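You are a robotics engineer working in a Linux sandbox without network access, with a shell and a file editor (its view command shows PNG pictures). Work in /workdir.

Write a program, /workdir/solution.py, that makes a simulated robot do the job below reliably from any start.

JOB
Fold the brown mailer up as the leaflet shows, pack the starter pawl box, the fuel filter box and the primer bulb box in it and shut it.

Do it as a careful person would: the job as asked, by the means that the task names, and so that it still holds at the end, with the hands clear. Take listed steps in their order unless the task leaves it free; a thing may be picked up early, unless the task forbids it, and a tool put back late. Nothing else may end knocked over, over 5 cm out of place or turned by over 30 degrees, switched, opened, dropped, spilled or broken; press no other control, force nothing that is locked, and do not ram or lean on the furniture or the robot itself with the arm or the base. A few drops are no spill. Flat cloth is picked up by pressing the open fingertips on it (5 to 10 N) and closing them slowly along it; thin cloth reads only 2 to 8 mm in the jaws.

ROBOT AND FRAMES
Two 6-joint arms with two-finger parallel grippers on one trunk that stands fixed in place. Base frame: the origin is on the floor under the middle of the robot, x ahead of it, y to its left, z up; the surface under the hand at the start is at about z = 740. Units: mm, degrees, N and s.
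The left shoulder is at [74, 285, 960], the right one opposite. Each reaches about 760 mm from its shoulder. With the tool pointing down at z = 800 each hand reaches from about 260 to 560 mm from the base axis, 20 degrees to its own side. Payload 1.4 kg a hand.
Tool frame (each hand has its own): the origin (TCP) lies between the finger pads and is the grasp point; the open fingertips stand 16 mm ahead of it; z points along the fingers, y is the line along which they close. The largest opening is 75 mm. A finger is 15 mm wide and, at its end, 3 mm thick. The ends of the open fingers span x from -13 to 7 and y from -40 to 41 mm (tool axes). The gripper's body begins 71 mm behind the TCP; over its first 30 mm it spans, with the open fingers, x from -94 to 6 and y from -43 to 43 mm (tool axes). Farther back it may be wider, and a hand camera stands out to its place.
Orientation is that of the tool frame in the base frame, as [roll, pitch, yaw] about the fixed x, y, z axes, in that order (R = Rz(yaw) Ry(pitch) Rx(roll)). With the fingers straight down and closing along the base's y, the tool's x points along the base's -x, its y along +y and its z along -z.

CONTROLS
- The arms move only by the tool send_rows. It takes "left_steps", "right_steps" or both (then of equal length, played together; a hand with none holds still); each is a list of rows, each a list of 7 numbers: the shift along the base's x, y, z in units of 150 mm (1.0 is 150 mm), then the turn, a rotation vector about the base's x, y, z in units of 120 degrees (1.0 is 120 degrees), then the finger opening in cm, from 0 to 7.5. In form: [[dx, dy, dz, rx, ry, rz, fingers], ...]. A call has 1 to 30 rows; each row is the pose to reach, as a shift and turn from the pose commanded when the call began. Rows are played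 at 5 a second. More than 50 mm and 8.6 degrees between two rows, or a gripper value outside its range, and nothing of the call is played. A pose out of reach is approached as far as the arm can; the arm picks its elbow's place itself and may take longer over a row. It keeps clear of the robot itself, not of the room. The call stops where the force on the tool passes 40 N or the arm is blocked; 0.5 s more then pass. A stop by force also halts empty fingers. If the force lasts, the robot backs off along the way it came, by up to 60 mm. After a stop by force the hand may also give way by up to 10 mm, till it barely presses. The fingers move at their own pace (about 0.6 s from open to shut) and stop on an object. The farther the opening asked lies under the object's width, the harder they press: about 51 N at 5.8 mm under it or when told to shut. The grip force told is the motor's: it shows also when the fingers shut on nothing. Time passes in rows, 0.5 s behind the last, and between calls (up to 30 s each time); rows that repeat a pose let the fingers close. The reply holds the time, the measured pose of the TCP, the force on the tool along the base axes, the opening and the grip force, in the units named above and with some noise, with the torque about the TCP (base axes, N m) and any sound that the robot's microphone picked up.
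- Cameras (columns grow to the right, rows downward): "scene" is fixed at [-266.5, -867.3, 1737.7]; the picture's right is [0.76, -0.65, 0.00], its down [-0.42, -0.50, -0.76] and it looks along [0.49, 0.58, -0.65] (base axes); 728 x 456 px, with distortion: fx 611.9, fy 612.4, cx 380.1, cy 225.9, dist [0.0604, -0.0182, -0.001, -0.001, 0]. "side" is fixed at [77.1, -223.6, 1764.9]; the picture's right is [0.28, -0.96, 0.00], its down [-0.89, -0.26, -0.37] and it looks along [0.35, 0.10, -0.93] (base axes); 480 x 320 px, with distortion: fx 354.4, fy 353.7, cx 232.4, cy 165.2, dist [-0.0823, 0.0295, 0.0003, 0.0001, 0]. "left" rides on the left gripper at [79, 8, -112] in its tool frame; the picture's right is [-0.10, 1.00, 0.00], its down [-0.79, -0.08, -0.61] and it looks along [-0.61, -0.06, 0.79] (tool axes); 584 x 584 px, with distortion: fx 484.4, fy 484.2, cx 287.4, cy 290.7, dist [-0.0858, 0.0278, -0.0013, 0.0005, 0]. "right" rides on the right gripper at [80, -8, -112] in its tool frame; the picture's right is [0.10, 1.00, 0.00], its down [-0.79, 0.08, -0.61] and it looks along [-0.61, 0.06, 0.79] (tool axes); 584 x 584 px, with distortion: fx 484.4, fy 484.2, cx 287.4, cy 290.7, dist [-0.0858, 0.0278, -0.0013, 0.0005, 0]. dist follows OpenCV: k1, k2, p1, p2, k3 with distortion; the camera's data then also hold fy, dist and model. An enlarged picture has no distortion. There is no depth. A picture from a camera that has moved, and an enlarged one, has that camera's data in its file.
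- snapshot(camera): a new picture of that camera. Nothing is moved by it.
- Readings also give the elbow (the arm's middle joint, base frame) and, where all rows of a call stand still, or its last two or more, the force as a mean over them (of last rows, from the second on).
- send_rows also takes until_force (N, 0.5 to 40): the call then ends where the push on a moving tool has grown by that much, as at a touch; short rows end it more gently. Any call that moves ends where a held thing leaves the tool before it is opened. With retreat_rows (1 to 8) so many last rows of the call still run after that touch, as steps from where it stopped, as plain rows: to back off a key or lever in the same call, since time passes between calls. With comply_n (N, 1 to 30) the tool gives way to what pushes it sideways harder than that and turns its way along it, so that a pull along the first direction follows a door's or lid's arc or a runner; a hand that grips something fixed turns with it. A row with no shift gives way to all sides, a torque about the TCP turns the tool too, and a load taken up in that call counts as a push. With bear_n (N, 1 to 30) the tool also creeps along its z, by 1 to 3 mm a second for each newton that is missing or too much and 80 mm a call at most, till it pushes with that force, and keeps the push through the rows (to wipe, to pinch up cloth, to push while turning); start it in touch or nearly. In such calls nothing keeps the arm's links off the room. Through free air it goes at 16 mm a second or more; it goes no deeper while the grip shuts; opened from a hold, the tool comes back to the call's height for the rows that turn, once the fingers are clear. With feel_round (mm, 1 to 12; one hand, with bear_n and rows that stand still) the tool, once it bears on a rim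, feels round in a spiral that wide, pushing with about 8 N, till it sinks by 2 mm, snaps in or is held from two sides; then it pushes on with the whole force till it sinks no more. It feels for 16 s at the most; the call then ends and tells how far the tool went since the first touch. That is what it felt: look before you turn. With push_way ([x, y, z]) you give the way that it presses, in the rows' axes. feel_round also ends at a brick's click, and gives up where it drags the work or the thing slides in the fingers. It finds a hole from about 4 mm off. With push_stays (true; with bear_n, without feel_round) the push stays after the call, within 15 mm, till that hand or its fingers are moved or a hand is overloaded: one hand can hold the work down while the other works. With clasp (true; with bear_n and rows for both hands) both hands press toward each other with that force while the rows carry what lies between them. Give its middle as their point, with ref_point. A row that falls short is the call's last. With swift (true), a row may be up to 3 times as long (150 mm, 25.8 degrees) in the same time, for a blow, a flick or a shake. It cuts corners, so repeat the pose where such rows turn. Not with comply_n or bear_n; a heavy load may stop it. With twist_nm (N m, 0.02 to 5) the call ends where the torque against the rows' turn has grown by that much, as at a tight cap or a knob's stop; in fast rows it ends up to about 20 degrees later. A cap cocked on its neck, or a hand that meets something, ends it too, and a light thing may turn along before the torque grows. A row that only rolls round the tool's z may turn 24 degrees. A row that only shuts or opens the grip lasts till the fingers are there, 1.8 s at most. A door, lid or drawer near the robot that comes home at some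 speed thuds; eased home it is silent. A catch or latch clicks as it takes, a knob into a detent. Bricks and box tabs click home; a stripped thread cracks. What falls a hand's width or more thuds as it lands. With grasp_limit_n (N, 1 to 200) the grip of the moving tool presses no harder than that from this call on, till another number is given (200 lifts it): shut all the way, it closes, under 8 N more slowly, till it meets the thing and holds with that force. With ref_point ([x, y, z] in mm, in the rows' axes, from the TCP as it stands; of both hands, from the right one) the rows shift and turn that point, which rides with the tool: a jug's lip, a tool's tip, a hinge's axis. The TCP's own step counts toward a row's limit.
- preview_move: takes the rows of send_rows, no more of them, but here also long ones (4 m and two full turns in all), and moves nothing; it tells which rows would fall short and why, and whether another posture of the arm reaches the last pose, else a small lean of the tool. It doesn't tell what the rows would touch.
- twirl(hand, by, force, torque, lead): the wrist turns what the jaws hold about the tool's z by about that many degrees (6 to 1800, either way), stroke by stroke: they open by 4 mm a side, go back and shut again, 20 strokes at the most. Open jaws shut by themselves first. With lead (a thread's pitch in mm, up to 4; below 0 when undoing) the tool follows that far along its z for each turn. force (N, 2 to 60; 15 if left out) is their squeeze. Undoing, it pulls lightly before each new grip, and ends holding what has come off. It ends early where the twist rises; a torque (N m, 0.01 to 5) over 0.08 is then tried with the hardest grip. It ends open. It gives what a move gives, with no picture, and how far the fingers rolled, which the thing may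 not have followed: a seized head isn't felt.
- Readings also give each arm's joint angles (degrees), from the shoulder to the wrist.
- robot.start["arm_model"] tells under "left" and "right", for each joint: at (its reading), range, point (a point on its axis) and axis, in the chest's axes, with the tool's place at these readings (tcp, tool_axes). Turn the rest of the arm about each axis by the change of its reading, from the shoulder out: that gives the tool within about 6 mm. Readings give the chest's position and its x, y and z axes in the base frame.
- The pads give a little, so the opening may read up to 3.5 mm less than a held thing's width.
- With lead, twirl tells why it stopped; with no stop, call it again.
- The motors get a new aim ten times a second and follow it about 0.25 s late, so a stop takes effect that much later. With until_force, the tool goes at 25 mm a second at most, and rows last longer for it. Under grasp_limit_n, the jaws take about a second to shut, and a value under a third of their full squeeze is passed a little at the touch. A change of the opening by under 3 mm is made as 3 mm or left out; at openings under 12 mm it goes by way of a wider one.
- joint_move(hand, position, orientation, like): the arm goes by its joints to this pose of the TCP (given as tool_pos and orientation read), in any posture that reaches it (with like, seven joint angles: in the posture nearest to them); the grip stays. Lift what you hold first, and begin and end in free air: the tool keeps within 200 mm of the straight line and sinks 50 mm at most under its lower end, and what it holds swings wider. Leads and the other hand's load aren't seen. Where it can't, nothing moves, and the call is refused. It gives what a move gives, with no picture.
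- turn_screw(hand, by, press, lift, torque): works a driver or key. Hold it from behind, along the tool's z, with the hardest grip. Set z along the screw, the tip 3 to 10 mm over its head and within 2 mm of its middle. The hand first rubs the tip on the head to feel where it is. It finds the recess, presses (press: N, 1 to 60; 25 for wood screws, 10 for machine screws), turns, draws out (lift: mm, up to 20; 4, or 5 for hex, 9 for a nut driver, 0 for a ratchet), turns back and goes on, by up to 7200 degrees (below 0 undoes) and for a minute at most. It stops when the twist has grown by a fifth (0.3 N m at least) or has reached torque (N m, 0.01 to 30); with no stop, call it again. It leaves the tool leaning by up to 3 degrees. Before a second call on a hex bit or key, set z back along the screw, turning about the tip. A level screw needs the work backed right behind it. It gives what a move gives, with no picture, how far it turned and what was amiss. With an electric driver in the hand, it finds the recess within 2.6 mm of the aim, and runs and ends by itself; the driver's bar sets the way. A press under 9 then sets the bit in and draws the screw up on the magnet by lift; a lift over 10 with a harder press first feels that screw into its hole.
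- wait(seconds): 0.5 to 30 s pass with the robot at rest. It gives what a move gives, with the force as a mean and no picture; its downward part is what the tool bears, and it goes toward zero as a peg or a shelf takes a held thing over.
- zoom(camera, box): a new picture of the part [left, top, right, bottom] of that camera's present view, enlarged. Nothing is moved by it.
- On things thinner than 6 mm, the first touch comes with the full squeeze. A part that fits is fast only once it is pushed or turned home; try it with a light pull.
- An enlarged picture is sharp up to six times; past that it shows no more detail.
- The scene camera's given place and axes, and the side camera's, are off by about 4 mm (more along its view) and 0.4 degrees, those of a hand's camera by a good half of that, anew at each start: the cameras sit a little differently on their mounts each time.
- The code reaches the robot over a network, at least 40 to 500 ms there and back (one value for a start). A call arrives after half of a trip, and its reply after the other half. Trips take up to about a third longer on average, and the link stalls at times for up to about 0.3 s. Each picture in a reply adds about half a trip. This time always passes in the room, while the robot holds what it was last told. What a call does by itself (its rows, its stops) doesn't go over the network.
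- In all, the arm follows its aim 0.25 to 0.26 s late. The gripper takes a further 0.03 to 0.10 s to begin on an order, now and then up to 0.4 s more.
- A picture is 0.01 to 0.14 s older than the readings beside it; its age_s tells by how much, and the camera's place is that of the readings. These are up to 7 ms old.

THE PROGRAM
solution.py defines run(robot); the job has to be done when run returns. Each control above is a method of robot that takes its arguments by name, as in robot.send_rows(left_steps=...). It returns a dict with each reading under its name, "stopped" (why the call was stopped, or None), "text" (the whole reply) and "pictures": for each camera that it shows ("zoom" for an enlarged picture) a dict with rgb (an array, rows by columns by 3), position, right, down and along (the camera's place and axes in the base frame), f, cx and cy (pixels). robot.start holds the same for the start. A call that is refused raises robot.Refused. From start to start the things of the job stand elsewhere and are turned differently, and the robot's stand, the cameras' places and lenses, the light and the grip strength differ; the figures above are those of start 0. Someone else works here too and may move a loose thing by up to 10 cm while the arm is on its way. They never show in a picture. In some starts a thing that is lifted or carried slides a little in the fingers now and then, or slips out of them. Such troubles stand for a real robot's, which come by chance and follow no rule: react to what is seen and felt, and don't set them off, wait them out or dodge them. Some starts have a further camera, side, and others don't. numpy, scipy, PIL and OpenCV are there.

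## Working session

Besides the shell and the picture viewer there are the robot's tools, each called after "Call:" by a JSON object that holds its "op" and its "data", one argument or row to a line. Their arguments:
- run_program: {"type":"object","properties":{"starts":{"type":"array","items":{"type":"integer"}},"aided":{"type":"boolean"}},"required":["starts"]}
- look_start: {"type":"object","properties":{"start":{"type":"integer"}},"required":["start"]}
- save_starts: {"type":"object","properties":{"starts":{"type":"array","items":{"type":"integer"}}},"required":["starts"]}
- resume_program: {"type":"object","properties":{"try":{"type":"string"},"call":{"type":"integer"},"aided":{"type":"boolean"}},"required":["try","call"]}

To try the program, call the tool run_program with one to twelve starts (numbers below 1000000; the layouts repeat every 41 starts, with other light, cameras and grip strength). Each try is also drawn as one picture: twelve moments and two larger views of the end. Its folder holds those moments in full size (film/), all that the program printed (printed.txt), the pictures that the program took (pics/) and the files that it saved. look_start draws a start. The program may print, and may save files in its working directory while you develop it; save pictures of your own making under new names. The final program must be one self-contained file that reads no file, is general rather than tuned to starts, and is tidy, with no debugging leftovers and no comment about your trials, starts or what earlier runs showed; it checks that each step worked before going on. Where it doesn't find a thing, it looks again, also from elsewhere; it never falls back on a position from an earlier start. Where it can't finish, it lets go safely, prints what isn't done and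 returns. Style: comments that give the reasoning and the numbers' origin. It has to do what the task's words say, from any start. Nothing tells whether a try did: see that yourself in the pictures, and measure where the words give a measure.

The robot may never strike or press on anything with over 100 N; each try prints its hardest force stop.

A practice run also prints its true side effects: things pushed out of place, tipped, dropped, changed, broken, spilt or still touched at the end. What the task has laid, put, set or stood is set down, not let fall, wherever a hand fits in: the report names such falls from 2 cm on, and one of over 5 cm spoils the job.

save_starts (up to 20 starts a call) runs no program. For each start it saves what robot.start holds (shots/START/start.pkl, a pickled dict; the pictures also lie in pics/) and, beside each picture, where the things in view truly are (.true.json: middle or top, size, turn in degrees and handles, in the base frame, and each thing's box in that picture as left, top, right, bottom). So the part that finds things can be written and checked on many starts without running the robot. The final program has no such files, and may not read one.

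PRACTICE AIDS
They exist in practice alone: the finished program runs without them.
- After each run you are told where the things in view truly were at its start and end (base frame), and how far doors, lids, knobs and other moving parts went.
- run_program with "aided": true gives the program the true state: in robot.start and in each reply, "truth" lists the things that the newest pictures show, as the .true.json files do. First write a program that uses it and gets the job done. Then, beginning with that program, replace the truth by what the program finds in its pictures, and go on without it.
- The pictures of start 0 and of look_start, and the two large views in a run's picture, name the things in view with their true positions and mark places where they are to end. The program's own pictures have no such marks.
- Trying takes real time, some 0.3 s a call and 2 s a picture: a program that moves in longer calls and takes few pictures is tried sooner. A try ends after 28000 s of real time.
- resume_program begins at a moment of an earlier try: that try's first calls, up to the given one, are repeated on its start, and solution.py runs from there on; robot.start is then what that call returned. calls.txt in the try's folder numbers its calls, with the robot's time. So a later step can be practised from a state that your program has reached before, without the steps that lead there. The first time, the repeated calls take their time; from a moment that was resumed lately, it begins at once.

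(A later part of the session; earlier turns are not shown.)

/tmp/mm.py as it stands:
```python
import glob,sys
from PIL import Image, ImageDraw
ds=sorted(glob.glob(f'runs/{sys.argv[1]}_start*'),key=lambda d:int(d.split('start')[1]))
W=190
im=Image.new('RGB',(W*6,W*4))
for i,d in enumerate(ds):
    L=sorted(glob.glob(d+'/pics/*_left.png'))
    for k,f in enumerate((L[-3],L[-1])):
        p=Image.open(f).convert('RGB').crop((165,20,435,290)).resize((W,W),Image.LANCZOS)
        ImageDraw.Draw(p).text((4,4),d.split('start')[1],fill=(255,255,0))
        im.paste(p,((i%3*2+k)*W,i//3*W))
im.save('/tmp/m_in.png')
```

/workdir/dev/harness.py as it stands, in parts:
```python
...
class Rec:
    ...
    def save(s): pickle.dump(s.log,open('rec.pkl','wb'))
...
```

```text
truly, parts that move: brown mailer right front ear turns from 90 (shut) to 0 (open) degrees: -0 at the start, -35.7 to 169.4 on the way, 89.5 at the end; brown mailer right outer wall turns from 90 (shut) to 0 (open) degrees: -0 at the start, -1.9 to 90.4 on the way, 89.6 at the end; brown mailer right wall top turns from 90 (shut) to 0 (open) degrees: 0 at the start, 0 to 95.8 on the way, 93.6 at the end; brown mailer right inner wall turns from 90 (shut) to 0 (open) degrees: 0 at the start, 0 to 109.9 on the way, 85.7 at the end; brown mailer front wall turns from 90 (shut) to 0 (open) degrees: 0 at the start, 0 to 150.3 on the way, 89.4 at the end; brown mailer right back ear turns from 90 (shut) to 0 (open) degrees: 0 at the start, -22.7 to 150.6 on the way, 89.5 at the end; brown mailer back wall turns from 90 (shut) to 0 (open) degrees: -0 at the start, -0 to 146 on the way, 90.9 at the end; brown mailer left front ear turns from 90 (shut) to 0 (open) degrees: -0 at the start, -35.7 to 166.7 on the way,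 89.5 at the end
While shutting the lid: the lid flap stands at 84 degrees.
The mailer is folded, packed and shut.

start 183: the program ran to its end; ended at 1156 s after 581 calls; force stops 0; side effects: none; picture: runs/134_start183/film.png
truly, at the start (base frame, mm): brown mailer middle [396.0, 21.0, 741.0], turned -69.0 degrees; starter pawl box middle [591.0, 289.0, 751.0], turned 116.0 degrees; brown mailer inside top [400.0, 22.0, 743.0], turned -69.0 degrees; fuel filter box middle [448.0, 266.0, 752.0], turned 152.0 degrees; primer bulb box middle [363.0, -325.0, 750.0], turned 146.0 degrees; brown mailer right front ear middle [357.0, -122.0, 741.0], turned to -0.0 degrees (shut 90.0, open 0.0); brown mailer front wall middle [314.0, -10.0, 741.0], turned to 0.0 degrees (shut 90.0, open 0.0); brown mailer right outer wall middle [442.0, -101.0, 741.0], turned to -0.0 degrees (shut 90.0, open 0.0); brown mailer right wall top middle [454.0, -133.0, 741.0], turned to 0.0 degrees (shut 90.0, open 0.0); brown mailer right inner wall middle [466.0, -165.0, 741.0], turned to 0.0 degrees (shut 90.0, open 0.0); brown mailer left wall top middle [338.0, 175.0, 741.0], turned to 0.0 degrees (shut 90.0, open 0.0); brown mailer left inner wall middle [326.0, 207.0, 741.0], turned to 0.0 degrees (shut 90.0, open 0.0); brown mailer left outer wall middle [350.0, 143.0, 741.0], turned to -0.0 degrees (shut 90.0, open 0.0); brown mailer left front ear middle [273.0, 103.0, 741.0], turned to -0.0 degrees (shut 90.0, open 0.0); brown mailer right back ear middle [519.0, -61.0, 741.0], turned to 0.0 degrees (shut 90.0, open 0.0); brown mailer back wall middle [478.0, 52.0, 741.0], turned to -0.0 degrees (shut 90.0, open 0.0)
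truly, at the end (base frame, mm): brown mailer middle [379.0, -10.0, 741.0], turned -91.0 degrees; starter pawl box middle [391.0, 47.0, 754.0], turned -180.0 degrees; brown mailer inside top [383.0, -10.0, 743.0], turned -91.0 degrees; fuel filter box middle [392.0, 0.0, 755.0], turned 179.0 degrees; primer bulb box middle [388.0, -63.0, 753.0], turned 179.0 degrees; brown mailer right wall top middle [378.0, -106.0, 804.0], turned to 93.6 degrees (shut 90.0, open 0.0); brown mailer left wall top middle [380.0, 85.0, 804.0], turned to 93.6 degrees (shut 90.0, open 0.0); brown mailer right lid wing middle [379.0, -97.0, 779.0], turned to 90.1 degrees (shut 90.0, open 0.0); brown mailer right outer wall middle [378.0, -109.0, 773.0], turned to 89.6 degrees (shut 90.0, open 0.0); brown mailer right inner wall middle [378.0, -102.0, 773.0], turned to 85.8 degrees (shut 90.0, open 0.0); brown mailer right front ear middle [346.0, -105.0, 772.0], turned to 89.5 degrees (shut 90.0, open 0.0); brown mailer left outer wall middle [380.0, 88.0, 773.0], turned to 89.6 degrees (shut 90.0, open 0.0); brown mailer left lid wing middle [381.0, 77.0, 779.0], turned to 89.0 degrees (shut 90.0, open 0.0); brown mailer right back ear middle [409.0, -106.0, 771.0], turned to 89.5 degrees (shut 90.0, open 0.0); brown mailer left inner wall middle [380.0, 81.0, 773.0], turned to 85.7 degrees (shut 90.0, open 0.0); brown mailer left front ear middle [348.0, 85.0, 772.0], turned to 89.5 degrees (shut 90.0, open 0.0)
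truly, parts that move: brown mailer right front ear turns from 90 (shut) to 0 (open) degrees: -0 at the start, -33.2 to 169 on the way, 89.5 at the end; brown mailer front wall turns from 90 (shut) to 0 (open) degrees: 0 at the start, 0 to 149.7 on the way, 89.4 at the end; brown mailer right outer wall turns from 90 (shut) to 0 (open) degrees: -0 at the start, -0 to 90.4 on the way, 89.6 at the end; brown mailer right wall top turns from 90 (shut) to 0 (open) degrees: 0 at the start, 0 to 94.8 on the way, 93.6 at the end; brown mailer right inner wall turns from 90 (shut) to 0 (open) degrees: 0 at the start, 0 to 110.8 on the way, 85.8 at the end; brown mailer left wall top turns from 90 (shut) to 0 (open) degrees: 0 at the start, 0 to 99.3 on the way, 93.6 at the end; brown mailer left inner wall turns from 90 (shut) to 0 (open) degrees: 0 at the start, 0 to 110.4 on the way, 85.7 at the end; brown mailer left outer wall turns from 90 (shut) to 0 (open) degrees: -0 at the start, -0 to 90.4 on the way, 89.6 at the end
The mailer is folded, packed and shut.
```

```bash
cd /workdir && python3 /tmp/mm.py 134
```

```text
(no output)
```

View /tmp/m_in.png

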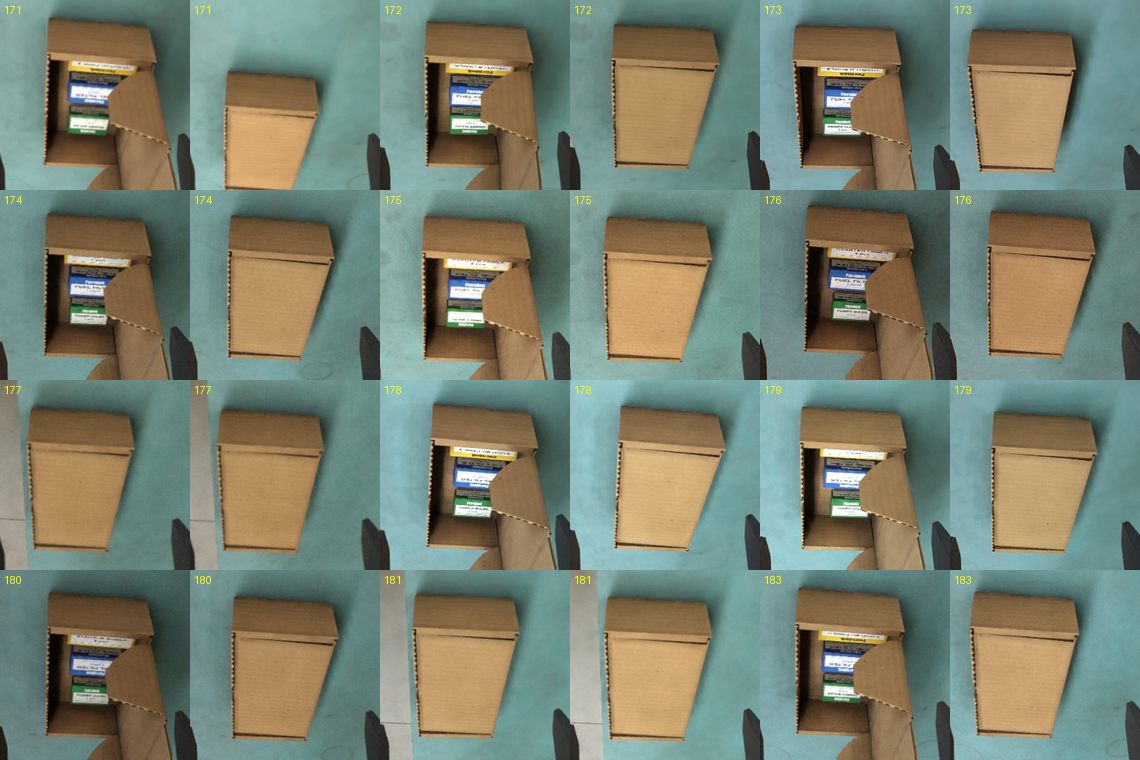

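```bash
cd /workdir && cat /tmp/mm.py; ls runs/134_start177/pics | grep -E "left|right" | grep png | tail -8 | tr '\n' ' '
```

```text
import glob,sys
from PIL import Image, ImageDraw
ds=sorted(glob.glob(f'runs/{sys.argv[1]}_start*'),key=lambda d:int(d.split('start')[1]))
W=190
im=Image.new('RGB',(W*6,W*4))
for i,d in enumerate(ds):
    L=sorted(glob.glob(d+'/pics/*_left.png'))
    for k,f in enumerate((L[-3],L[-1])):
        p=Image.open(f).convert('RGB').crop((165,20,435,290)).resize((W,W),Image.LANCZOS)
        ImageDraw.Draw(p).text((4,4),d.split('start')[1],fill=(255,255,0))
        im.paste(p,((i%3*2+k)*W,i//3*W))
im.save('/tmp/m_in.png')
601_right.png 603_left.png 648_left.png 649_right.png 650_left.png 651_right.png 658_left.png 659_right.png 
```

```bash
cd /workdir && python3 - <<'E'
import glob
from PIL import Image
im=Image.new('RGB',(1168,584))
for i,s in enumerate((177,181)):
    L=sorted(glob.glob(f'runs/134_start{s}/pics/*_left.png'))
    im.paste(Image.open(L[-4]).convert('RGB'),(584*i,0))
im.resize((876,438)).save('/tmp/a.png')
E
```

```text
(no output)
```

View /tmp/a.png

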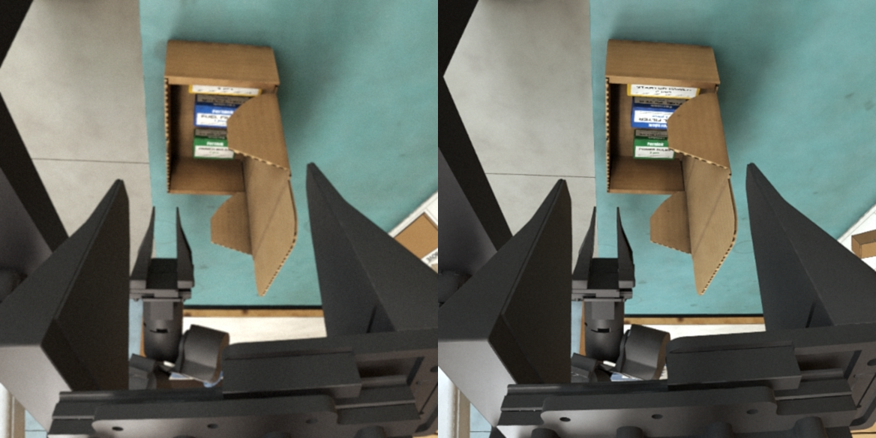

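Call:
{"op": "run_program", "data": {
  "starts": [184,185,186,187,188,189,190,192,193,194,195,196]
}}

```text
start 184: the program ran to its end; ended at 977 s after 531 calls; force stops 0; side effects: none; picture: runs/135_start184/film.png
truly, at the start (base frame, mm): brown mailer middle [447.0, -167.0, 741.0], turned 172.0 degrees; starter pawl box middle [395.0, 119.0, 751.0], turned 118.0 degrees; brown mailer inside top [446.0, -171.0, 743.0], turned 172.0 degrees; fuel filter box middle [551.0, 95.0, 752.0], turned 163.0 degrees; primer bulb box middle [370.0, -514.0, 750.0], turned -154.0 degrees; brown mailer right back ear middle [316.0, -237.0, 741.0], turned to 0.0 degrees (shut 90.0, open 0.0); brown mailer right outer wall middle [318.0, -149.0, 741.0], turned to -0.0 degrees (shut 90.0, open 0.0); brown mailer right wall top middle [283.0, -144.0, 741.0], turned to -0.0 degrees (shut 90.0, open 0.0); brown mailer right front ear middle [340.0, -65.0, 741.0], turned to -0.0 degrees (shut 90.0, open 0.0); brown mailer right lid wing middle [313.0, -325.0, 741.0], turned to 0.0 degrees (shut 90.0, open 0.0); brown mailer right inner wall middle [249.0, -140.0, 741.0], turned to -0.0 degrees (shut 90.0, open 0.0); brown mailer back wall middle [434.0, -255.0, 741.0], turned to -0.0 degrees (shut 90.0, open 0.0); brown mailer lid middle [422.0, -340.0, 741.0], turned to -0.0 degrees (shut 90.0, open 0.0); brown mailer front wall middle [459.0, -80.0, 741.0], turned to 0.0 degrees (shut 90.0, open 0.0); brown mailer tuck flap middle [411.0, -422.0, 741.0], turned to -0.0 degrees (shut 90.0, open 0.0); brown mailer left back ear middle [553.0, -270.0, 741.0], turned to 0.0 degrees (shut 90.0, open 0.0)
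truly, at the end (base frame, mm): brown mailer middle [381.0, -6.0, 741.0], turned -93.0 degrees; starter pawl box middle [390.0, 51.0, 754.0], turned 177.0 degrees; fuel filter box middle [384.0, 5.0, 755.0], turned 177.0 degrees; primer bulb box middle [384.0, -54.0, 753.0], turned 177.0 degrees; brown mailer right wall top middle [376.0, -102.0, 804.0], turned to 93.1 degrees (shut 90.0, open 0.0); brown mailer left wall top middle [386.0, 89.0, 804.0], turned to 91.4 degrees (shut 90.0, open 0.0); brown mailer right lid wing middle [377.0, -94.0, 779.0], turned to 89.0 degrees (shut 90.0, open 0.0); brown mailer right outer wall middle [376.0, -105.0, 773.0], turned to 89.6 degrees (shut 90.0, open 0.0); brown mailer right inner wall middle [376.0, -98.0, 773.0], turned to 86.2 degrees (shut 90.0, open 0.0); brown mailer left lid wing middle [386.0, 81.0, 779.0], turned to 89.0 degrees (shut 90.0, open 0.0); brown mailer left outer wall middle [386.0, 92.0, 773.0], turned to 89.6 degrees (shut 90.0, open 0.0); brown mailer left front ear middle [354.0, 90.0, 772.0], turned to 89.5 degrees (shut 90.0, open 0.0); brown mailer right back ear middle [407.0, -103.0, 771.0], turned to 89.5 degrees (shut 90.0, open 0.0); brown mailer left inner wall middle [385.0, 85.0, 773.0], turned to 88.0 degrees (shut 90.0, open 0.0); brown mailer left back ear middle [417.0, 87.0, 771.0], turned to 89.5 degrees (shut 90.0, open 0.0); brown mailer lid middle [381.0, -6.0, 802.0], turned to 91.5 degrees (shut 90.0, open 0.0)
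truly, parts that move: brown mailer right back ear turns from 90 (shut) to 0 (open) degrees: 0 at the start, -26.8 to 152.9 on the way, 89.5 at the end; brown mailer right outer wall turns from 90 (shut) to 0 (open) degrees: -0 at the start, -0 to 90.4 on the way, 89.6 at the end; brown mailer right wall top turns from 90 (shut) to 0 (open) degrees: -0 at the start, -0 to 98 on the way, 93.1 at the end; brown mailer right front ear turns from 90 (shut) to 0 (open) degrees: -0 at the start, -32.9 to 169.5 on the way, 89.5 at the end; brown mailer right lid wing turns from 90 (shut) to 0 (open) degrees: 0 at the start, 0 to 166.7 on the way, 89 at the end; brown mailer right inner wall turns from 90 (shut) to 0 (open) degrees: -0 at the start, -0 to 109.4 on the way, 86.2 at the end; brown mailer back wall turns from 90 (shut) to 0 (open) degrees: -0 at the start, -0.2 to 147.3 on the way, 90.9 at the end; brown mailer lid turns from 90 (shut) to 0 (open) degrees: -0 at the start, -13.8 to 91.5 on the way, 91.5 at the end
The mailer is folded, packed and shut.

start 185: the program ran to its end; ended at 1041 s after 578 calls; force stops 1, the hardest at 40 N; side effects: none; picture: runs/135_start185/film.png
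truly, at the start (base frame, mm): brown mailer middle [489.0, -70.0, 741.0], turned -110.0 degrees; starter pawl box middle [400.0, 218.0, 751.0], turned -2.0 degrees; brown mailer inside top [493.0, -71.0, 743.0], turned -110.0 degrees; fuel filter box middle [452.0, 331.0, 752.0], turned -104.0 degrees; primer bulb box middle [494.0, -440.0, 750.0], turned 42.0 degrees; brown mailer right front ear middle [368.0, -154.0, 741.0], turned to -0.0 degrees (shut 90.0, open 0.0); brown mailer right wall top middle [434.0, -225.0, 741.0], turned to 0.0 degrees (shut 90.0, open 0.0); brown mailer right inner wall middle [423.0, -258.0, 741.0], turned to 0.0 degrees (shut 90.0, open 0.0); brown mailer right outer wall middle [446.0, -193.0, 741.0], turned to -0.0 degrees (shut 90.0, open 0.0); brown mailer right back ear middle [531.0, -212.0, 741.0], turned to 0.0 degrees (shut 90.0, open 0.0); brown mailer front wall middle [407.0, -41.0, 741.0], turned to 0.0 degrees (shut 90.0, open 0.0); brown mailer back wall middle [573.0, -100.0, 741.0], turned to -0.0 degrees (shut 90.0, open 0.0); brown mailer right lid wing middle [617.0, -233.0, 741.0], turned to 0.0 degrees (shut 90.0, open 0.0); brown mailer left front ear middle [448.0, 72.0, 741.0], turned to -0.0 degrees (shut 90.0, open 0.0); brown mailer lid middle [654.0, -129.0, 741.0], turned to -0.0 degrees (shut 90.0, open 0.0); brown mailer left outer wall middle [533.0, 52.0, 741.0], turned to -0.0 degrees (shut 90.0, open 0.0)
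truly, at the end (base frame, mm): brown mailer middle [376.0, 2.0, 741.0], turned -90.0 degrees; starter pawl box middle [382.0, 59.0, 754.0], turned -1.0 degrees; brown mailer inside top [380.0, 2.0, 743.0], turned -90.0 degrees; fuel filter box middle [382.0, 12.0, 755.0], turned -180.0 degrees; primer bulb box middle [385.0, -50.0, 753.0], turned 1.0 degrees; brown mailer right wall top middle [376.0, -94.0, 804.0], turned to 91.8 degrees (shut 90.0, open 0.0); brown mailer left wall top middle [377.0, 97.0, 804.0], turned to 92.9 degrees (shut 90.0, open 0.0); brown mailer right lid wing middle [377.0, -86.0, 779.0], turned to 89.0 degrees (shut 90.0, open 0.0); brown mailer right outer wall middle [376.0, -97.0, 773.0], turned to 89.6 degrees (shut 90.0, open 0.0); brown mailer right front ear middle [344.0, -93.0, 772.0], turned to 89.5 degrees (shut 90.0, open 0.0); brown mailer right inner wall middle [376.0, -90.0, 773.0], turned to 87.6 degrees (shut 90.0, open 0.0); brown mailer left lid wing middle [378.0, 89.0, 779.0], turned to 89.0 degrees (shut 90.0, open 0.0); brown mailer left outer wall middle [377.0, 100.0, 773.0], turned to 89.6 degrees (shut 90.0, open 0.0); brown mailer right back ear middle [407.0, -94.0, 771.0], turned to 89.5 degrees (shut 90.0, open 0.0); brown mailer left front ear middle [345.0, 97.0, 772.0], turned to 89.5 degrees (shut 90.0, open 0.0); brown mailer left inner wall middle [377.0, 93.0, 773.0], turned to 86.5 degrees (shut 90.0, open 0.0)
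truly, parts that move: brown mailer right front ear turns from 90 (shut) to 0 (open) degrees: -0 at the start, -32.5 to 168.1 on the way, 89.5 at the end; brown mailer right wall top turns from 90 (shut) to 0 (open) degrees: 0 at the start, 0 to 94.1 on the way, 91.8 at the end; brown mailer right inner wall turns from 90 (shut) to 0 (open) degrees: 0 at the start, 0 to 111.4 on the way, 87.6 at the end; brown mailer right outer wall turns from 90 (shut) to 0 (open) degrees: -0 at the start, -0.1 to 90.4 on the way, 89.6 at the end; brown mailer right back ear turns from 90 (shut) to 0 (open) degrees: 0 at the start, -22.1 to 154.1 on the way, 89.5 at the end; brown mailer front wall turns from 90 (shut) to 0 (open) degrees: 0 at the start, 0 to 149.5 on the way, 89.4 at the end; brown mailer back wall turns from 90 (shut) to 0 (open) degrees: -0 at the start, -0 to 145.7 on the way, 90.9 at the end; brown mailer right lid wing turns from 90 (shut) to 0 (open) degrees: 0 at the start, 0 to 167.4 on the way, 89 at the end
While raising the front and back walls: a move was stopped: stopped in row 3 (left hand): the force on the tool passed its limit at 40 N (the readings are from after the stop); the commanded pose is now the measured one.
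The mailer is folded, packed and shut.

start 186: the program ran to its end; ended at 1190 s after 579 calls; force stops 0; side effects: none; picture: runs/135_start186/film.png
truly, at the start (base frame, mm): brown mailer middle [413.0, -93.0, 741.0], turned -156.0 degrees; starter pawl box middle [347.0, 91.0, 751.0], turned -45.0 degrees; brown mailer inside top [414.0, -97.0, 743.0], turned -156.0 degrees; fuel filter box middle [471.0, 148.0, 752.0], turned 35.0 degrees; primer bulb box middle [267.0, -400.0, 750.0], turned 157.0 degrees; brown mailer right back ear middle [337.0, -220.0, 741.0], turned to 0.0 degrees (shut 90.0, open 0.0); brown mailer right lid wing middle [382.0, -297.0, 741.0], turned to 0.0 degrees (shut 90.0, open 0.0); brown mailer right outer wall middle [293.0, -145.0, 741.0], turned to -0.0 degrees (shut 90.0, open 0.0); brown mailer right wall top middle [262.0, -159.0, 741.0], turned to 0.0 degrees (shut 90.0, open 0.0); brown mailer right inner wall middle [230.0, -173.0, 741.0], turned to 0.0 degrees (shut 90.0, open 0.0); brown mailer back wall middle [448.0, -174.0, 741.0], turned to -0.0 degrees (shut 90.0, open 0.0); brown mailer lid middle [483.0, -253.0, 741.0], turned to -0.0 degrees (shut 90.0, open 0.0); brown mailer right front ear middle [268.0, -62.0, 741.0], turned to -0.0 degrees (shut 90.0, open 0.0); brown mailer tuck flap middle [516.0, -328.0, 741.0], turned to -0.0 degrees (shut 90.0, open 0.0); brown mailer front wall middle [377.0, -12.0, 741.0], turned to 0.0 degrees (shut 90.0, open 0.0); brown mailer left back ear middle [557.0, -124.0, 741.0], turned to 0.0 degrees (shut 90.0, open 0.0)
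truly, at the end (base frame, mm): brown mailer middle [368.0, 0.0, 741.0], turned -91.0 degrees; starter pawl box middle [375.0, 57.0, 754.0], turned -2.0 degrees; brown mailer inside top [372.0, 0.0, 743.0], turned -91.0 degrees; fuel filter box middle [374.0, 12.0, 755.0], turned -2.0 degrees; primer bulb box middle [371.0, -54.0, 753.0], turned 179.0 degrees; brown mailer left wall top middle [370.0, 95.0, 804.0], turned to 93.2 degrees (shut 90.0, open 0.0); brown mailer right wall top middle [366.0, -96.0, 804.0], turned to 92.9 degrees (shut 90.0, open 0.0); brown mailer left lid wing middle [371.0, 87.0, 779.0], turned to 89.0 degrees (shut 90.0, open 0.0); brown mailer left outer wall middle [370.0, 98.0, 773.0], turned to 89.6 degrees (shut 90.0, open 0.0); brown mailer right lid wing middle [368.0, -88.0, 779.0], turned to 89.0 degrees (shut 90.0, open 0.0); brown mailer left front ear middle [338.0, 95.0, 772.0], turned to 89.5 degrees (shut 90.0, open 0.0); brown mailer right outer wall middle [366.0, -99.0, 773.0], turned to 89.6 degrees (shut 90.0, open 0.0); brown mailer left inner wall middle [370.0, 91.0, 773.0], turned to 86.1 degrees (shut 90.0, open 0.0); brown mailer right inner wall middle [366.0, -92.0, 773.0], turned to 86.5 degrees (shut 90.0, open 0.0); brown mailer right front ear middle [335.0, -95.0, 772.0], turned to 89.5 degrees (shut 90.0, open 0.0); brown mailer left back ear middle [401.0, 94.0, 771.0], turned to 89.5 degrees (shut 90.0, open 0.0)
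truly, parts that move: brown mailer right back ear turns from 90 (shut) to 0 (open) degrees: 0 at the start, -24.7 to 146.2 on the way, 89.5 at the end; brown mailer right lid wing turns from 90 (shut) to 0 (open) degrees: 0 at the start, -0.6 to 166.8 on the way, 89 at the end; brown mailer right outer wall turns from 90 (shut) to 0 (open) degrees: -0 at the start, -0 to 90.4 on the way, 89.6 at the end; brown mailer right wall top turns from 90 (shut) to 0 (open) degrees: 0 at the start, 0 to 95.2 on the way, 92.9 at the end; brown mailer right inner wall turns from 90 (shut) to 0 (open) degrees: 0 at the start, 0 to 111.8 on the way, 86.5 at the end; brown mailer back wall turns from 90 (shut) to 0 (open) degrees: -0 at the start, -0 to 146.6 on the way, 90.9 at the end; brown mailer lid turns from 90 (shut) to 0 (open) degrees: -0 at the start, -13.9 to 91.5 on the way, 91.5 at the end; brown mailer right front ear turns from 90 (shut) to 0 (open) degrees: -0 at the start, -35.7 to 169.8 on the way, 89.5 at the end
The mailer is folded, packed and shut.

start 187: the program ran to its end; ended at 1027 s after 568 calls; force stops 0; side effects: none; picture: runs/135_start187/film.png
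truly, at the start (base frame, mm): brown mailer middle [265.0, -30.0, 741.0], turned -107.0 degrees; starter pawl box middle [499.0, 111.0, 751.0], turned -22.0 degrees; brown mailer inside top [269.0, -31.0, 743.0], turned -107.0 degrees; fuel filter box middle [424.0, 215.0, 752.0], turned 99.0 degrees; primer bulb box middle [368.0, -361.0, 750.0], turned 7.0 degrees; brown mailer left outer wall middle [303.0, 95.0, 741.0], turned to -0.0 degrees (shut 90.0, open 0.0); brown mailer left wall top middle [313.0, 128.0, 741.0], turned to 0.0 degrees (shut 90.0, open 0.0); brown mailer right back ear middle [313.0, -170.0, 741.0], turned to 0.0 degrees (shut 90.0, open 0.0); brown mailer left back ear middle [383.0, 60.0, 741.0], turned to 0.0 degrees (shut 90.0, open 0.0); brown mailer left inner wall middle [323.0, 161.0, 741.0], turned to 0.0 degrees (shut 90.0, open 0.0); brown mailer back wall middle [349.0, -56.0, 741.0], turned to -0.0 degrees (shut 90.0, open 0.0); brown mailer right outer wall middle [227.0, -154.0, 741.0], turned to -0.0 degrees (shut 90.0, open 0.0); brown mailer left front ear middle [217.0, 110.0, 741.0], turned to -0.0 degrees (shut 90.0, open 0.0); brown mailer right lid wing middle [400.0, -186.0, 741.0], turned to 0.0 degrees (shut 90.0, open 0.0); brown mailer right wall top middle [217.0, -188.0, 741.0], turned to 0.0 degrees (shut 90.0, open 0.0); brown mailer lid middle [432.0, -81.0, 741.0], turned to -0.0 degrees (shut 90.0, open 0.0)
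truly, at the end (base frame, mm): brown mailer middle [400.0, -11.0, 741.0], turned -92.0 degrees; starter pawl box middle [413.0, 50.0, 754.0], turned -3.0 degrees; fuel filter box middle [408.0, 2.0, 755.0], turned 177.0 degrees; primer bulb box middle [402.0, -64.0, 753.0], turned -2.0 degrees; brown mailer right wall top middle [397.0, -107.0, 805.0], turned to 89.6 degrees (shut 90.0, open 0.0); brown mailer left wall top middle [403.0, 84.0, 805.0], turned to 88.9 degrees (shut 90.0, open 0.0); brown mailer right lid wing middle [399.0, -99.0, 779.0], turned to 89.1 degrees (shut 90.0, open 0.0); brown mailer right outer wall middle [397.0, -110.0, 773.0], turned to 89.6 degrees (shut 90.0, open 0.0); brown mailer right inner wall middle [397.0, -103.0, 774.0], turned to 89.7 degrees (shut 90.0, open 0.0); brown mailer left lid wing middle [404.0, 76.0, 779.0], turned to 89.1 degrees (shut 90.0, open 0.0); brown mailer left outer wall middle [403.0, 87.0, 773.0], turned to 89.6 degrees (shut 90.0, open 0.0); brown mailer left front ear middle [371.0, 85.0, 772.0], turned to 89.5 degrees (shut 90.0, open 0.0); brown mailer left inner wall middle [403.0, 80.0, 774.0], turned to 90.5 degrees (shut 90.0, open 0.0); brown mailer left back ear middle [434.0, 83.0, 771.0], turned to 89.5 degrees (shut 90.0, open 0.0); brown mailer lid middle [401.0, -11.0, 802.0], turned to 91.4 degrees (shut 90.0, open 0.0); brown mailer front wall middle [343.0, -10.0, 773.0], turned to 89.3 degrees (shut 90.0, open 0.0)
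truly, parts that move: brown mailer left outer wall turns from 90 (shut) to 0 (open) degrees: -0 at the start, -0 to 90.4 on the way, 89.6 at the end; brown mailer left wall top turns from 90 (shut) to 0 (open) degrees: 0 at the start, 0 to 99.3 on the way, 88.9 at the end; brown mailer right back ear turns from 90 (shut) to 0 (open) degrees: 0 at the start, -24.5 to 149.3 on the way, 89.5 at the end; brown mailer left back ear turns from 90 (shut) to 0 (open) degrees: 0 at the start, -24.5 to 151.9 on the way, 89.5 at the end; brown mailer left inner wall turns from 90 (shut) to 0 (open) degrees: 0 at the start, 0 to 111.3 on the way, 90.5 at the end; brown mailer back wall turns from 90 (shut) to 0 (open) degrees: -0 at the start, -0 to 146.6 on the way, 91 at the end; brown mailer right outer wall turns from 90 (shut) to 0 (open) degrees: -0 at the start, -0 to 90.4 on the way, 89.6 at the end; brown mailer left front ear turns from 90 (shut) to 0 (open) degrees: -0 at the start, -29.6 to 162.4 on the way, 89.5 at the end
The mailer is folded, packed and shut.

start 188: the program ran to its end; ended at 958 s after 560 calls; force stops 0; side effects: none; picture: runs/135_start188/film.png
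truly, at the start (base frame, mm): brown mailer middle [385.0, -77.0, 741.0], turned -105.0 degrees; starter pawl box middle [572.0, 168.0, 751.0], turned -40.0 degrees; brown mailer inside top [389.0, -78.0, 743.0], turned -105.0 degrees; fuel filter box middle [298.0, 141.0, 752.0], turned 68.0 degrees; primer bulb box middle [392.0, -412.0, 750.0], turned 107.0 degrees; brown mailer left front ear middle [331.0, 61.0, 741.0], turned to -0.0 degrees (shut 90.0, open 0.0); brown mailer right wall top middle [343.0, -237.0, 741.0], turned to 0.0 degrees (shut 90.0, open 0.0); brown mailer right inner wall middle [334.0, -270.0, 741.0], turned to 0.0 degrees (shut 90.0, open 0.0); brown mailer right outer wall middle [352.0, -203.0, 741.0], turned to -0.0 degrees (shut 90.0, open 0.0); brown mailer left wall top middle [426.0, 82.0, 741.0], turned to 0.0 degrees (shut 90.0, open 0.0); brown mailer right front ear middle [271.0, -171.0, 741.0], turned to -0.0 degrees (shut 90.0, open 0.0); brown mailer left outer wall middle [417.0, 48.0, 741.0], turned to -0.0 degrees (shut 90.0, open 0.0); brown mailer left inner wall middle [435.0, 115.0, 741.0], turned to 0.0 degrees (shut 90.0, open 0.0); brown mailer right back ear middle [438.0, -215.0, 741.0], turned to 0.0 degrees (shut 90.0, open 0.0); brown mailer front wall middle [300.0, -55.0, 741.0], turned to 0.0 degrees (shut 90.0, open 0.0); brown mailer left back ear middle [499.0, 17.0, 741.0], turned to 0.0 degrees (shut 90.0, open 0.0)
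truly, at the end (base frame, mm): brown mailer middle [380.0, -3.0, 741.0], turned -89.0 degrees; starter pawl box middle [381.0, 55.0, 754.0], turned 0.0 degrees; brown mailer inside top [384.0, -3.0, 743.0], turned -89.0 degrees; fuel filter box middle [387.0, 9.0, 755.0], turned -179.0 degrees; primer bulb box middle [387.0, -56.0, 753.0], turned -178.0 degrees; brown mailer right wall top middle [382.0, -98.0, 804.0], turned to 93.5 degrees (shut 90.0, open 0.0); brown mailer left wall top middle [377.0, 92.0, 804.0], turned to 92.8 degrees (shut 90.0, open 0.0); brown mailer right lid wing middle [383.0, -90.0, 779.0], turned to 89.0 degrees (shut 90.0, open 0.0); brown mailer right outer wall middle [382.0, -102.0, 773.0], turned to 89.6 degrees (shut 90.0, open 0.0); brown mailer right front ear middle [351.0, -99.0, 772.0], turned to 89.5 degrees (shut 90.0, open 0.0); brown mailer right inner wall middle [382.0, -94.0, 773.0], turned to 85.9 degrees (shut 90.0, open 0.0); brown mailer left outer wall middle [377.0, 95.0, 773.0], turned to 89.6 degrees (shut 90.0, open 0.0); brown mailer left lid wing middle [379.0, 84.0, 779.0], turned to 89.0 degrees (shut 90.0, open 0.0); brown mailer left front ear middle [346.0, 91.0, 772.0], turned to 89.5 degrees (shut 90.0, open 0.0); brown mailer left inner wall middle [378.0, 88.0, 773.0], turned to 86.6 degrees (shut 90.0, open 0.0); brown mailer left back ear middle [408.0, 93.0, 771.0], turned to 89.5 degrees (shut 90.0, open 0.0)
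truly, parts that move: brown mailer left front ear turns from 90 (shut) to 0 (open) degrees: -0 at the start, -39.6 to 168.4 on the way, 89.5 at the end; brown mailer right wall top turns from 90 (shut) to 0 (open) degrees: 0 at the start, 0 to 96 on the way, 93.5 at the end; brown mailer right inner wall turns from 90 (shut) to 0 (open) degrees: 0 at the start, 0 to 109.7 on the way, 85.9 at the end; brown mailer right outer wall turns from 90 (shut) to 0 (open) degrees: -0 at the start, -0 to 90.4 on the way, 89.6 at the end; brown mailer left wall top turns from 90 (shut) to 0 (open) degrees: 0 at the start, 0 to 99.2 on the way, 92.8 at the end; brown mailer right front ear turns from 90 (shut) to 0 (open) degrees: -0 at the start, -39.6 to 167.5 on the way, 89.5 at the end; brown mailer left outer wall turns from 90 (shut) to 0 (open) degrees: -0 at the start, -0 to 90.4 on the way, 89.6 at the end; brown mailer left inner wall turns from 90 (shut) to 0 (open) degrees: 0 at the start, 0 to 111.3 on the way, 86.6 at the end
The mailer is folded, packed and shut.

start 189: the program ran to its end; ended at 1107 s after 594 calls; force stops 0; side effects: none; picture: runs/135_start189/film.png
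truly, at the start (base frame, mm): brown mailer middle [428.0, -40.0, 741.0], turned -40.0 degrees; starter pawl box middle [339.0, 269.0, 751.0], turned 45.0 degrees; brown mailer inside top [431.0, -37.0, 743.0], turned -40.0 degrees; fuel filter box middle [560.0, 303.0, 752.0], turned 131.0 degrees; primer bulb box middle [469.0, -402.0, 750.0], turned -89.0 degrees; brown mailer front wall middle [372.0, -107.0, 741.0], turned to 0.0 degrees (shut 90.0, open 0.0); brown mailer left inner wall middle [275.0, 87.0, 741.0], turned to 0.0 degrees (shut 90.0, open 0.0); brown mailer left wall top middle [301.0, 65.0, 741.0], turned to 0.0 degrees (shut 90.0, open 0.0); brown mailer left back ear middle [391.0, 103.0, 741.0], turned to 0.0 degrees (shut 90.0, open 0.0); brown mailer left front ear middle [281.0, -30.0, 741.0], turned to -0.0 degrees (shut 90.0, open 0.0); brown mailer left outer wall middle [328.0, 43.0, 741.0], turned to -0.0 degrees (shut 90.0, open 0.0); brown mailer left lid wing middle [454.0, 165.0, 741.0], turned to 0.0 degrees (shut 90.0, open 0.0); brown mailer right front ear middle [466.0, -183.0, 741.0], turned to -0.0 degrees (shut 90.0, open 0.0); brown mailer back wall middle [484.0, 28.0, 741.0], turned to -0.0 degrees (shut 90.0, open 0.0); brown mailer right outer wall middle [528.0, -122.0, 741.0], turned to -0.0 degrees (shut 90.0, open 0.0); brown mailer lid middle [539.0, 95.0, 741.0], turned to -0.0 degrees (shut 90.0, open 0.0)
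truly, at the end (base frame, mm): brown mailer middle [389.0, -2.0, 741.0], turned -93.0 degrees; starter pawl box middle [398.0, 56.0, 754.0], turned -3.0 degrees; brown mailer inside top [393.0, -2.0, 743.0], turned -93.0 degrees; primer bulb box middle [391.0, -56.0, 753.0], turned -3.0 degrees; brown mailer left wall top middle [394.0, 93.0, 804.0], turned to 93.7 degrees (shut 90.0, open 0.0); brown mailer right wall top middle [384.0, -97.0, 804.0], turned to 93.5 degrees (shut 90.0, open 0.0); brown mailer left lid wing middle [394.0, 85.0, 779.0], turned to 89.0 degrees (shut 90.0, open 0.0); brown mailer left outer wall middle [394.0, 96.0, 773.0], turned to 89.6 degrees (shut 90.0, open 0.0); brown mailer left front ear middle [362.0, 95.0, 772.0], turned to 89.5 degrees (shut 90.0, open 0.0); brown mailer right lid wing middle [385.0, -89.0, 779.0], turned to 89.0 degrees (shut 90.0, open 0.0); brown mailer left inner wall middle [393.0, 89.0, 773.0], turned to 85.7 degrees (shut 90.0, open 0.0); brown mailer right outer wall middle [384.0, -100.0, 773.0], turned to 89.6 degrees (shut 90.0, open 0.0); brown mailer right inner wall middle [384.0, -93.0, 773.0], turned to 85.9 degrees (shut 90.0, open 0.0); brown mailer right front ear middle [352.0, -95.0, 772.0], turned to 89.5 degrees (shut 90.0, open 0.0); brown mailer left back ear middle [424.0, 91.0, 771.0], turned to 89.5 degrees (shut 90.0, open 0.0); brown mailer lid middle [389.0, -2.0, 802.0], turned to 91.3 degrees (shut 90.0, open 0.0)
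truly, parts that move: brown mailer front wall turns from 90 (shut) to 0 (open) degrees: 0 at the start, 0 to 149.5 on the way, 89.3 at the end; brown mailer left inner wall turns from 90 (shut) to 0 (open) degrees: 0 at the start, 0 to 110.6 on the way, 85.7 at the end; brown mailer left wall top turns from 90 (shut) to 0 (open) degrees: 0 at the start, 0 to 99.2 on the way, 93.7 at the end; brown mailer left back ear turns from 90 (shut) to 0 (open) degrees: 0 at the start, -18.2 to 149.5 on the way, 89.5 at the end; brown mailer left front ear turns from 90 (shut) to 0 (open) degrees: -0 at the start, -32.2 to 171.3 on the way, 89.5 at the end; brown mailer left outer wall turns from 90 (shut) to 0 (open) degrees: -0 at the start, -0 to 90.4 on the way, 89.6 at the end; brown mailer left lid wing turns from 90 (shut) to 0 (open) degrees: 0 at the start, 0 to 166.8 on the way, 89 at the end; brown mailer right front ear turns from 90 (shut) to 0 (open) degrees: -0 at the start, -32.2 to 169.4 on the way, 89.5 at the end
The mailer is folded, packed and shut.

start 190: the program ran to its end; ended at 967 s after 571 calls; force stops 0; side effects: none; picture: runs/135_start190/film.png
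truly, at the start (base frame, mm): brown mailer middle [413.0, 51.0, 741.0], turned -138.0 degrees; starter pawl box middle [355.0, 262.0, 751.0], turned 170.0 degrees; brown mailer inside top [415.0, 49.0, 743.0], turned -138.0 degrees; fuel filter box middle [674.0, 373.0, 752.0], turned -7.0 degrees; primer bulb box middle [376.0, -422.0, 750.0], turned -6.0 degrees; brown mailer right wall top middle [290.0, -59.0, 741.0], turned to 0.0 degrees (shut 90.0, open 0.0); brown mailer right back ear middle [382.0, -93.0, 741.0], turned to 0.0 degrees (shut 90.0, open 0.0); brown mailer right outer wall middle [316.0, -36.0, 741.0], turned to -0.0 degrees (shut 90.0, open 0.0); brown mailer right inner wall middle [265.0, -82.0, 741.0], turned to 0.0 degrees (shut 90.0, open 0.0); brown mailer right lid wing middle [448.0, -152.0, 741.0], turned to 0.0 degrees (shut 90.0, open 0.0); brown mailer right front ear middle [266.0, 36.0, 741.0], turned to -0.0 degrees (shut 90.0, open 0.0); brown mailer back wall middle [472.0, -14.0, 741.0], turned to -0.0 degrees (shut 90.0, open 0.0); brown mailer front wall middle [354.0, 117.0, 741.0], turned to 0.0 degrees (shut 90.0, open 0.0); brown mailer lid middle [530.0, -78.0, 741.0], turned to -0.0 degrees (shut 90.0, open 0.0); brown mailer left front ear middle [444.0, 196.0, 741.0], turned to -0.0 degrees (shut 90.0, open 0.0); brown mailer tuck flap middle [585.0, -140.0, 741.0], turned to -0.0 degrees (shut 90.0, open 0.0)
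truly, at the end (base frame, mm): brown mailer middle [396.0, -7.0, 741.0], turned -91.0 degrees; starter pawl box middle [406.0, 50.0, 754.0], turned 179.0 degrees; brown mailer inside top [400.0, -7.0, 743.0], turned -91.0 degrees; fuel filter box middle [404.0, 4.0, 755.0], turned -1.0 degrees; primer bulb box middle [403.0, -60.0, 753.0], turned -1.0 degrees; brown mailer right wall top middle [395.0, -102.0, 804.0], turned to 93.5 degrees (shut 90.0, open 0.0); brown mailer left wall top middle [398.0, 89.0, 804.0], turned to 93.5 degrees (shut 90.0, open 0.0); brown mailer right lid wing middle [396.0, -94.0, 779.0], turned to 89.2 degrees (shut 90.0, open 0.0); brown mailer right outer wall middle [395.0, -105.0, 773.0], turned to 89.6 degrees (shut 90.0, open 0.0); brown mailer right front ear middle [363.0, -101.0, 772.0], turned to 89.5 degrees (shut 90.0, open 0.0); brown mailer left lid wing middle [399.0, 81.0, 779.0], turned to 89.2 degrees (shut 90.0, open 0.0); brown mailer left outer wall middle [398.0, 92.0, 773.0], turned to 89.6 degrees (shut 90.0, open 0.0); brown mailer right inner wall middle [395.0, -98.0, 773.0], turned to 85.9 degrees (shut 90.0, open 0.0); brown mailer left inner wall middle [398.0, 85.0, 773.0], turned to 85.8 degrees (shut 90.0, open 0.0); brown mailer right back ear middle [426.0, -102.0, 771.0], turned to 89.5 degrees (shut 90.0, open 0.0); brown mailer left back ear middle [429.0, 88.0, 771.0], turned to 89.5 degrees (shut 90.0, open 0.0)
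truly, parts that move: brown mailer right wall top turns from 90 (shut) to 0 (open) degrees: 0 at the start, 0 to 94.8 on the way, 93.5 at the end; brown mailer right back ear turns from 90 (shut) to 0 (open) degrees: 0 at the start, -21.7 to 151.5 on the way, 89.5 at the end; brown mailer right outer wall turns from 90 (shut) to 0 (open) degrees: -0 at the start, -0 to 90.4 on the way, 89.6 at the end; brown mailer right inner wall turns from 90 (shut) to 0 (open) degrees: 0 at the start, 0 to 110.6 on the way, 85.9 at the end; brown mailer right lid wing turns from 90 (shut) to 0 (open) degrees: 0 at the start, 0 to 168.6 on the way, 89.2 at the end; brown mailer right front ear turns from 90 (shut) to 0 (open) degrees: -0 at the start, -34 to 168.8 on the way, 89.5 at the end; brown mailer back wall turns from 90 (shut) to 0 (open) degrees: -0 at the start, -0 to 145.6 on the way, 90.9 at the end; brown mailer front wall turns from 90 (shut) to 0 (open) degrees: 0 at the start, 0 to 149.9 on the way, 89.4 at the end
The mailer is folded, packed and shut.

start 192: the program ran to its end; ended at 1035 s after 570 calls; force stops 0; side effects: none; picture: runs/135_start192/film.png
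truly, at the start (base frame, mm): brown mailer middle [441.0, -163.0, 741.0], turned -83.0 degrees; starter pawl box middle [514.0, 80.0, 751.0], turned 106.0 degrees; brown mailer inside top [445.0, -163.0, 743.0], turned -83.0 degrees; fuel filter box middle [642.0, 49.0, 752.0], turned 28.0 degrees; primer bulb box middle [411.0, -485.0, 750.0], turned 43.0 degrees; brown mailer right front ear middle [370.0, -293.0, 741.0], turned to -0.0 degrees (shut 90.0, open 0.0); brown mailer front wall middle [354.0, -174.0, 741.0], turned to 0.0 degrees (shut 90.0, open 0.0); brown mailer right outer wall middle [458.0, -292.0, 741.0], turned to -0.0 degrees (shut 90.0, open 0.0); brown mailer right wall top middle [462.0, -327.0, 741.0], turned to 0.0 degrees (shut 90.0, open 0.0); brown mailer right inner wall middle [466.0, -361.0, 741.0], turned to 0.0 degrees (shut 90.0, open 0.0); brown mailer left front ear middle [340.0, -55.0, 741.0], turned to -0.0 degrees (shut 90.0, open 0.0); brown mailer right back ear middle [542.0, -271.0, 741.0], turned to 0.0 degrees (shut 90.0, open 0.0); brown mailer back wall middle [528.0, -152.0, 741.0], turned to -0.0 degrees (shut 90.0, open 0.0); brown mailer left outer wall middle [424.0, -34.0, 741.0], turned to -0.0 degrees (shut 90.0, open 0.0); brown mailer left wall top middle [420.0, 0.0, 741.0], turned to 0.0 degrees (shut 90.0, open 0.0); brown mailer left back ear middle [512.0, -33.0, 741.0], turned to 0.0 degrees (shut 90.0, open 0.0)
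truly, at the end (base frame, mm): brown mailer middle [379.0, 0.0, 741.0], turned -90.0 degrees; starter pawl box middle [386.0, 56.0, 754.0], turned -180.0 degrees; brown mailer inside top [383.0, 0.0, 743.0], turned -90.0 degrees; fuel filter box middle [387.0, 9.0, 755.0], turned -1.0 degrees; primer bulb box middle [387.0, -51.0, 753.0], turned -1.0 degrees; brown mailer left wall top middle [380.0, 95.0, 804.0], turned to 92.9 degrees (shut 90.0, open 0.0); brown mailer right wall top middle [379.0, -95.0, 804.0], turned to 93.5 degrees (shut 90.0, open 0.0); brown mailer left lid wing middle [381.0, 88.0, 779.0], turned to 89.0 degrees (shut 90.0, open 0.0); brown mailer left outer wall middle [380.0, 99.0, 773.0], turned to 89.6 degrees (shut 90.0, open 0.0); brown mailer right lid wing middle [380.0, -87.0, 779.0], turned to 89.0 degrees (shut 90.0, open 0.0); brown mailer right outer wall middle [379.0, -98.0, 773.0], turned to 89.6 degrees (shut 90.0, open 0.0); brown mailer left front ear middle [348.0, 95.0, 772.0], turned to 89.5 degrees (shut 90.0, open 0.0); brown mailer left inner wall middle [380.0, 92.0, 773.0], turned to 86.5 degrees (shut 90.0, open 0.0); brown mailer right inner wall middle [379.0, -91.0, 773.0], turned to 85.8 degrees (shut 90.0, open 0.0); brown mailer left back ear middle [411.0, 95.0, 771.0], turned to 89.5 degrees (shut 90.0, open 0.0); brown mailer right back ear middle [410.0, -95.0, 771.0], turned to 89.5 degrees (shut 90.0, open 0.0)
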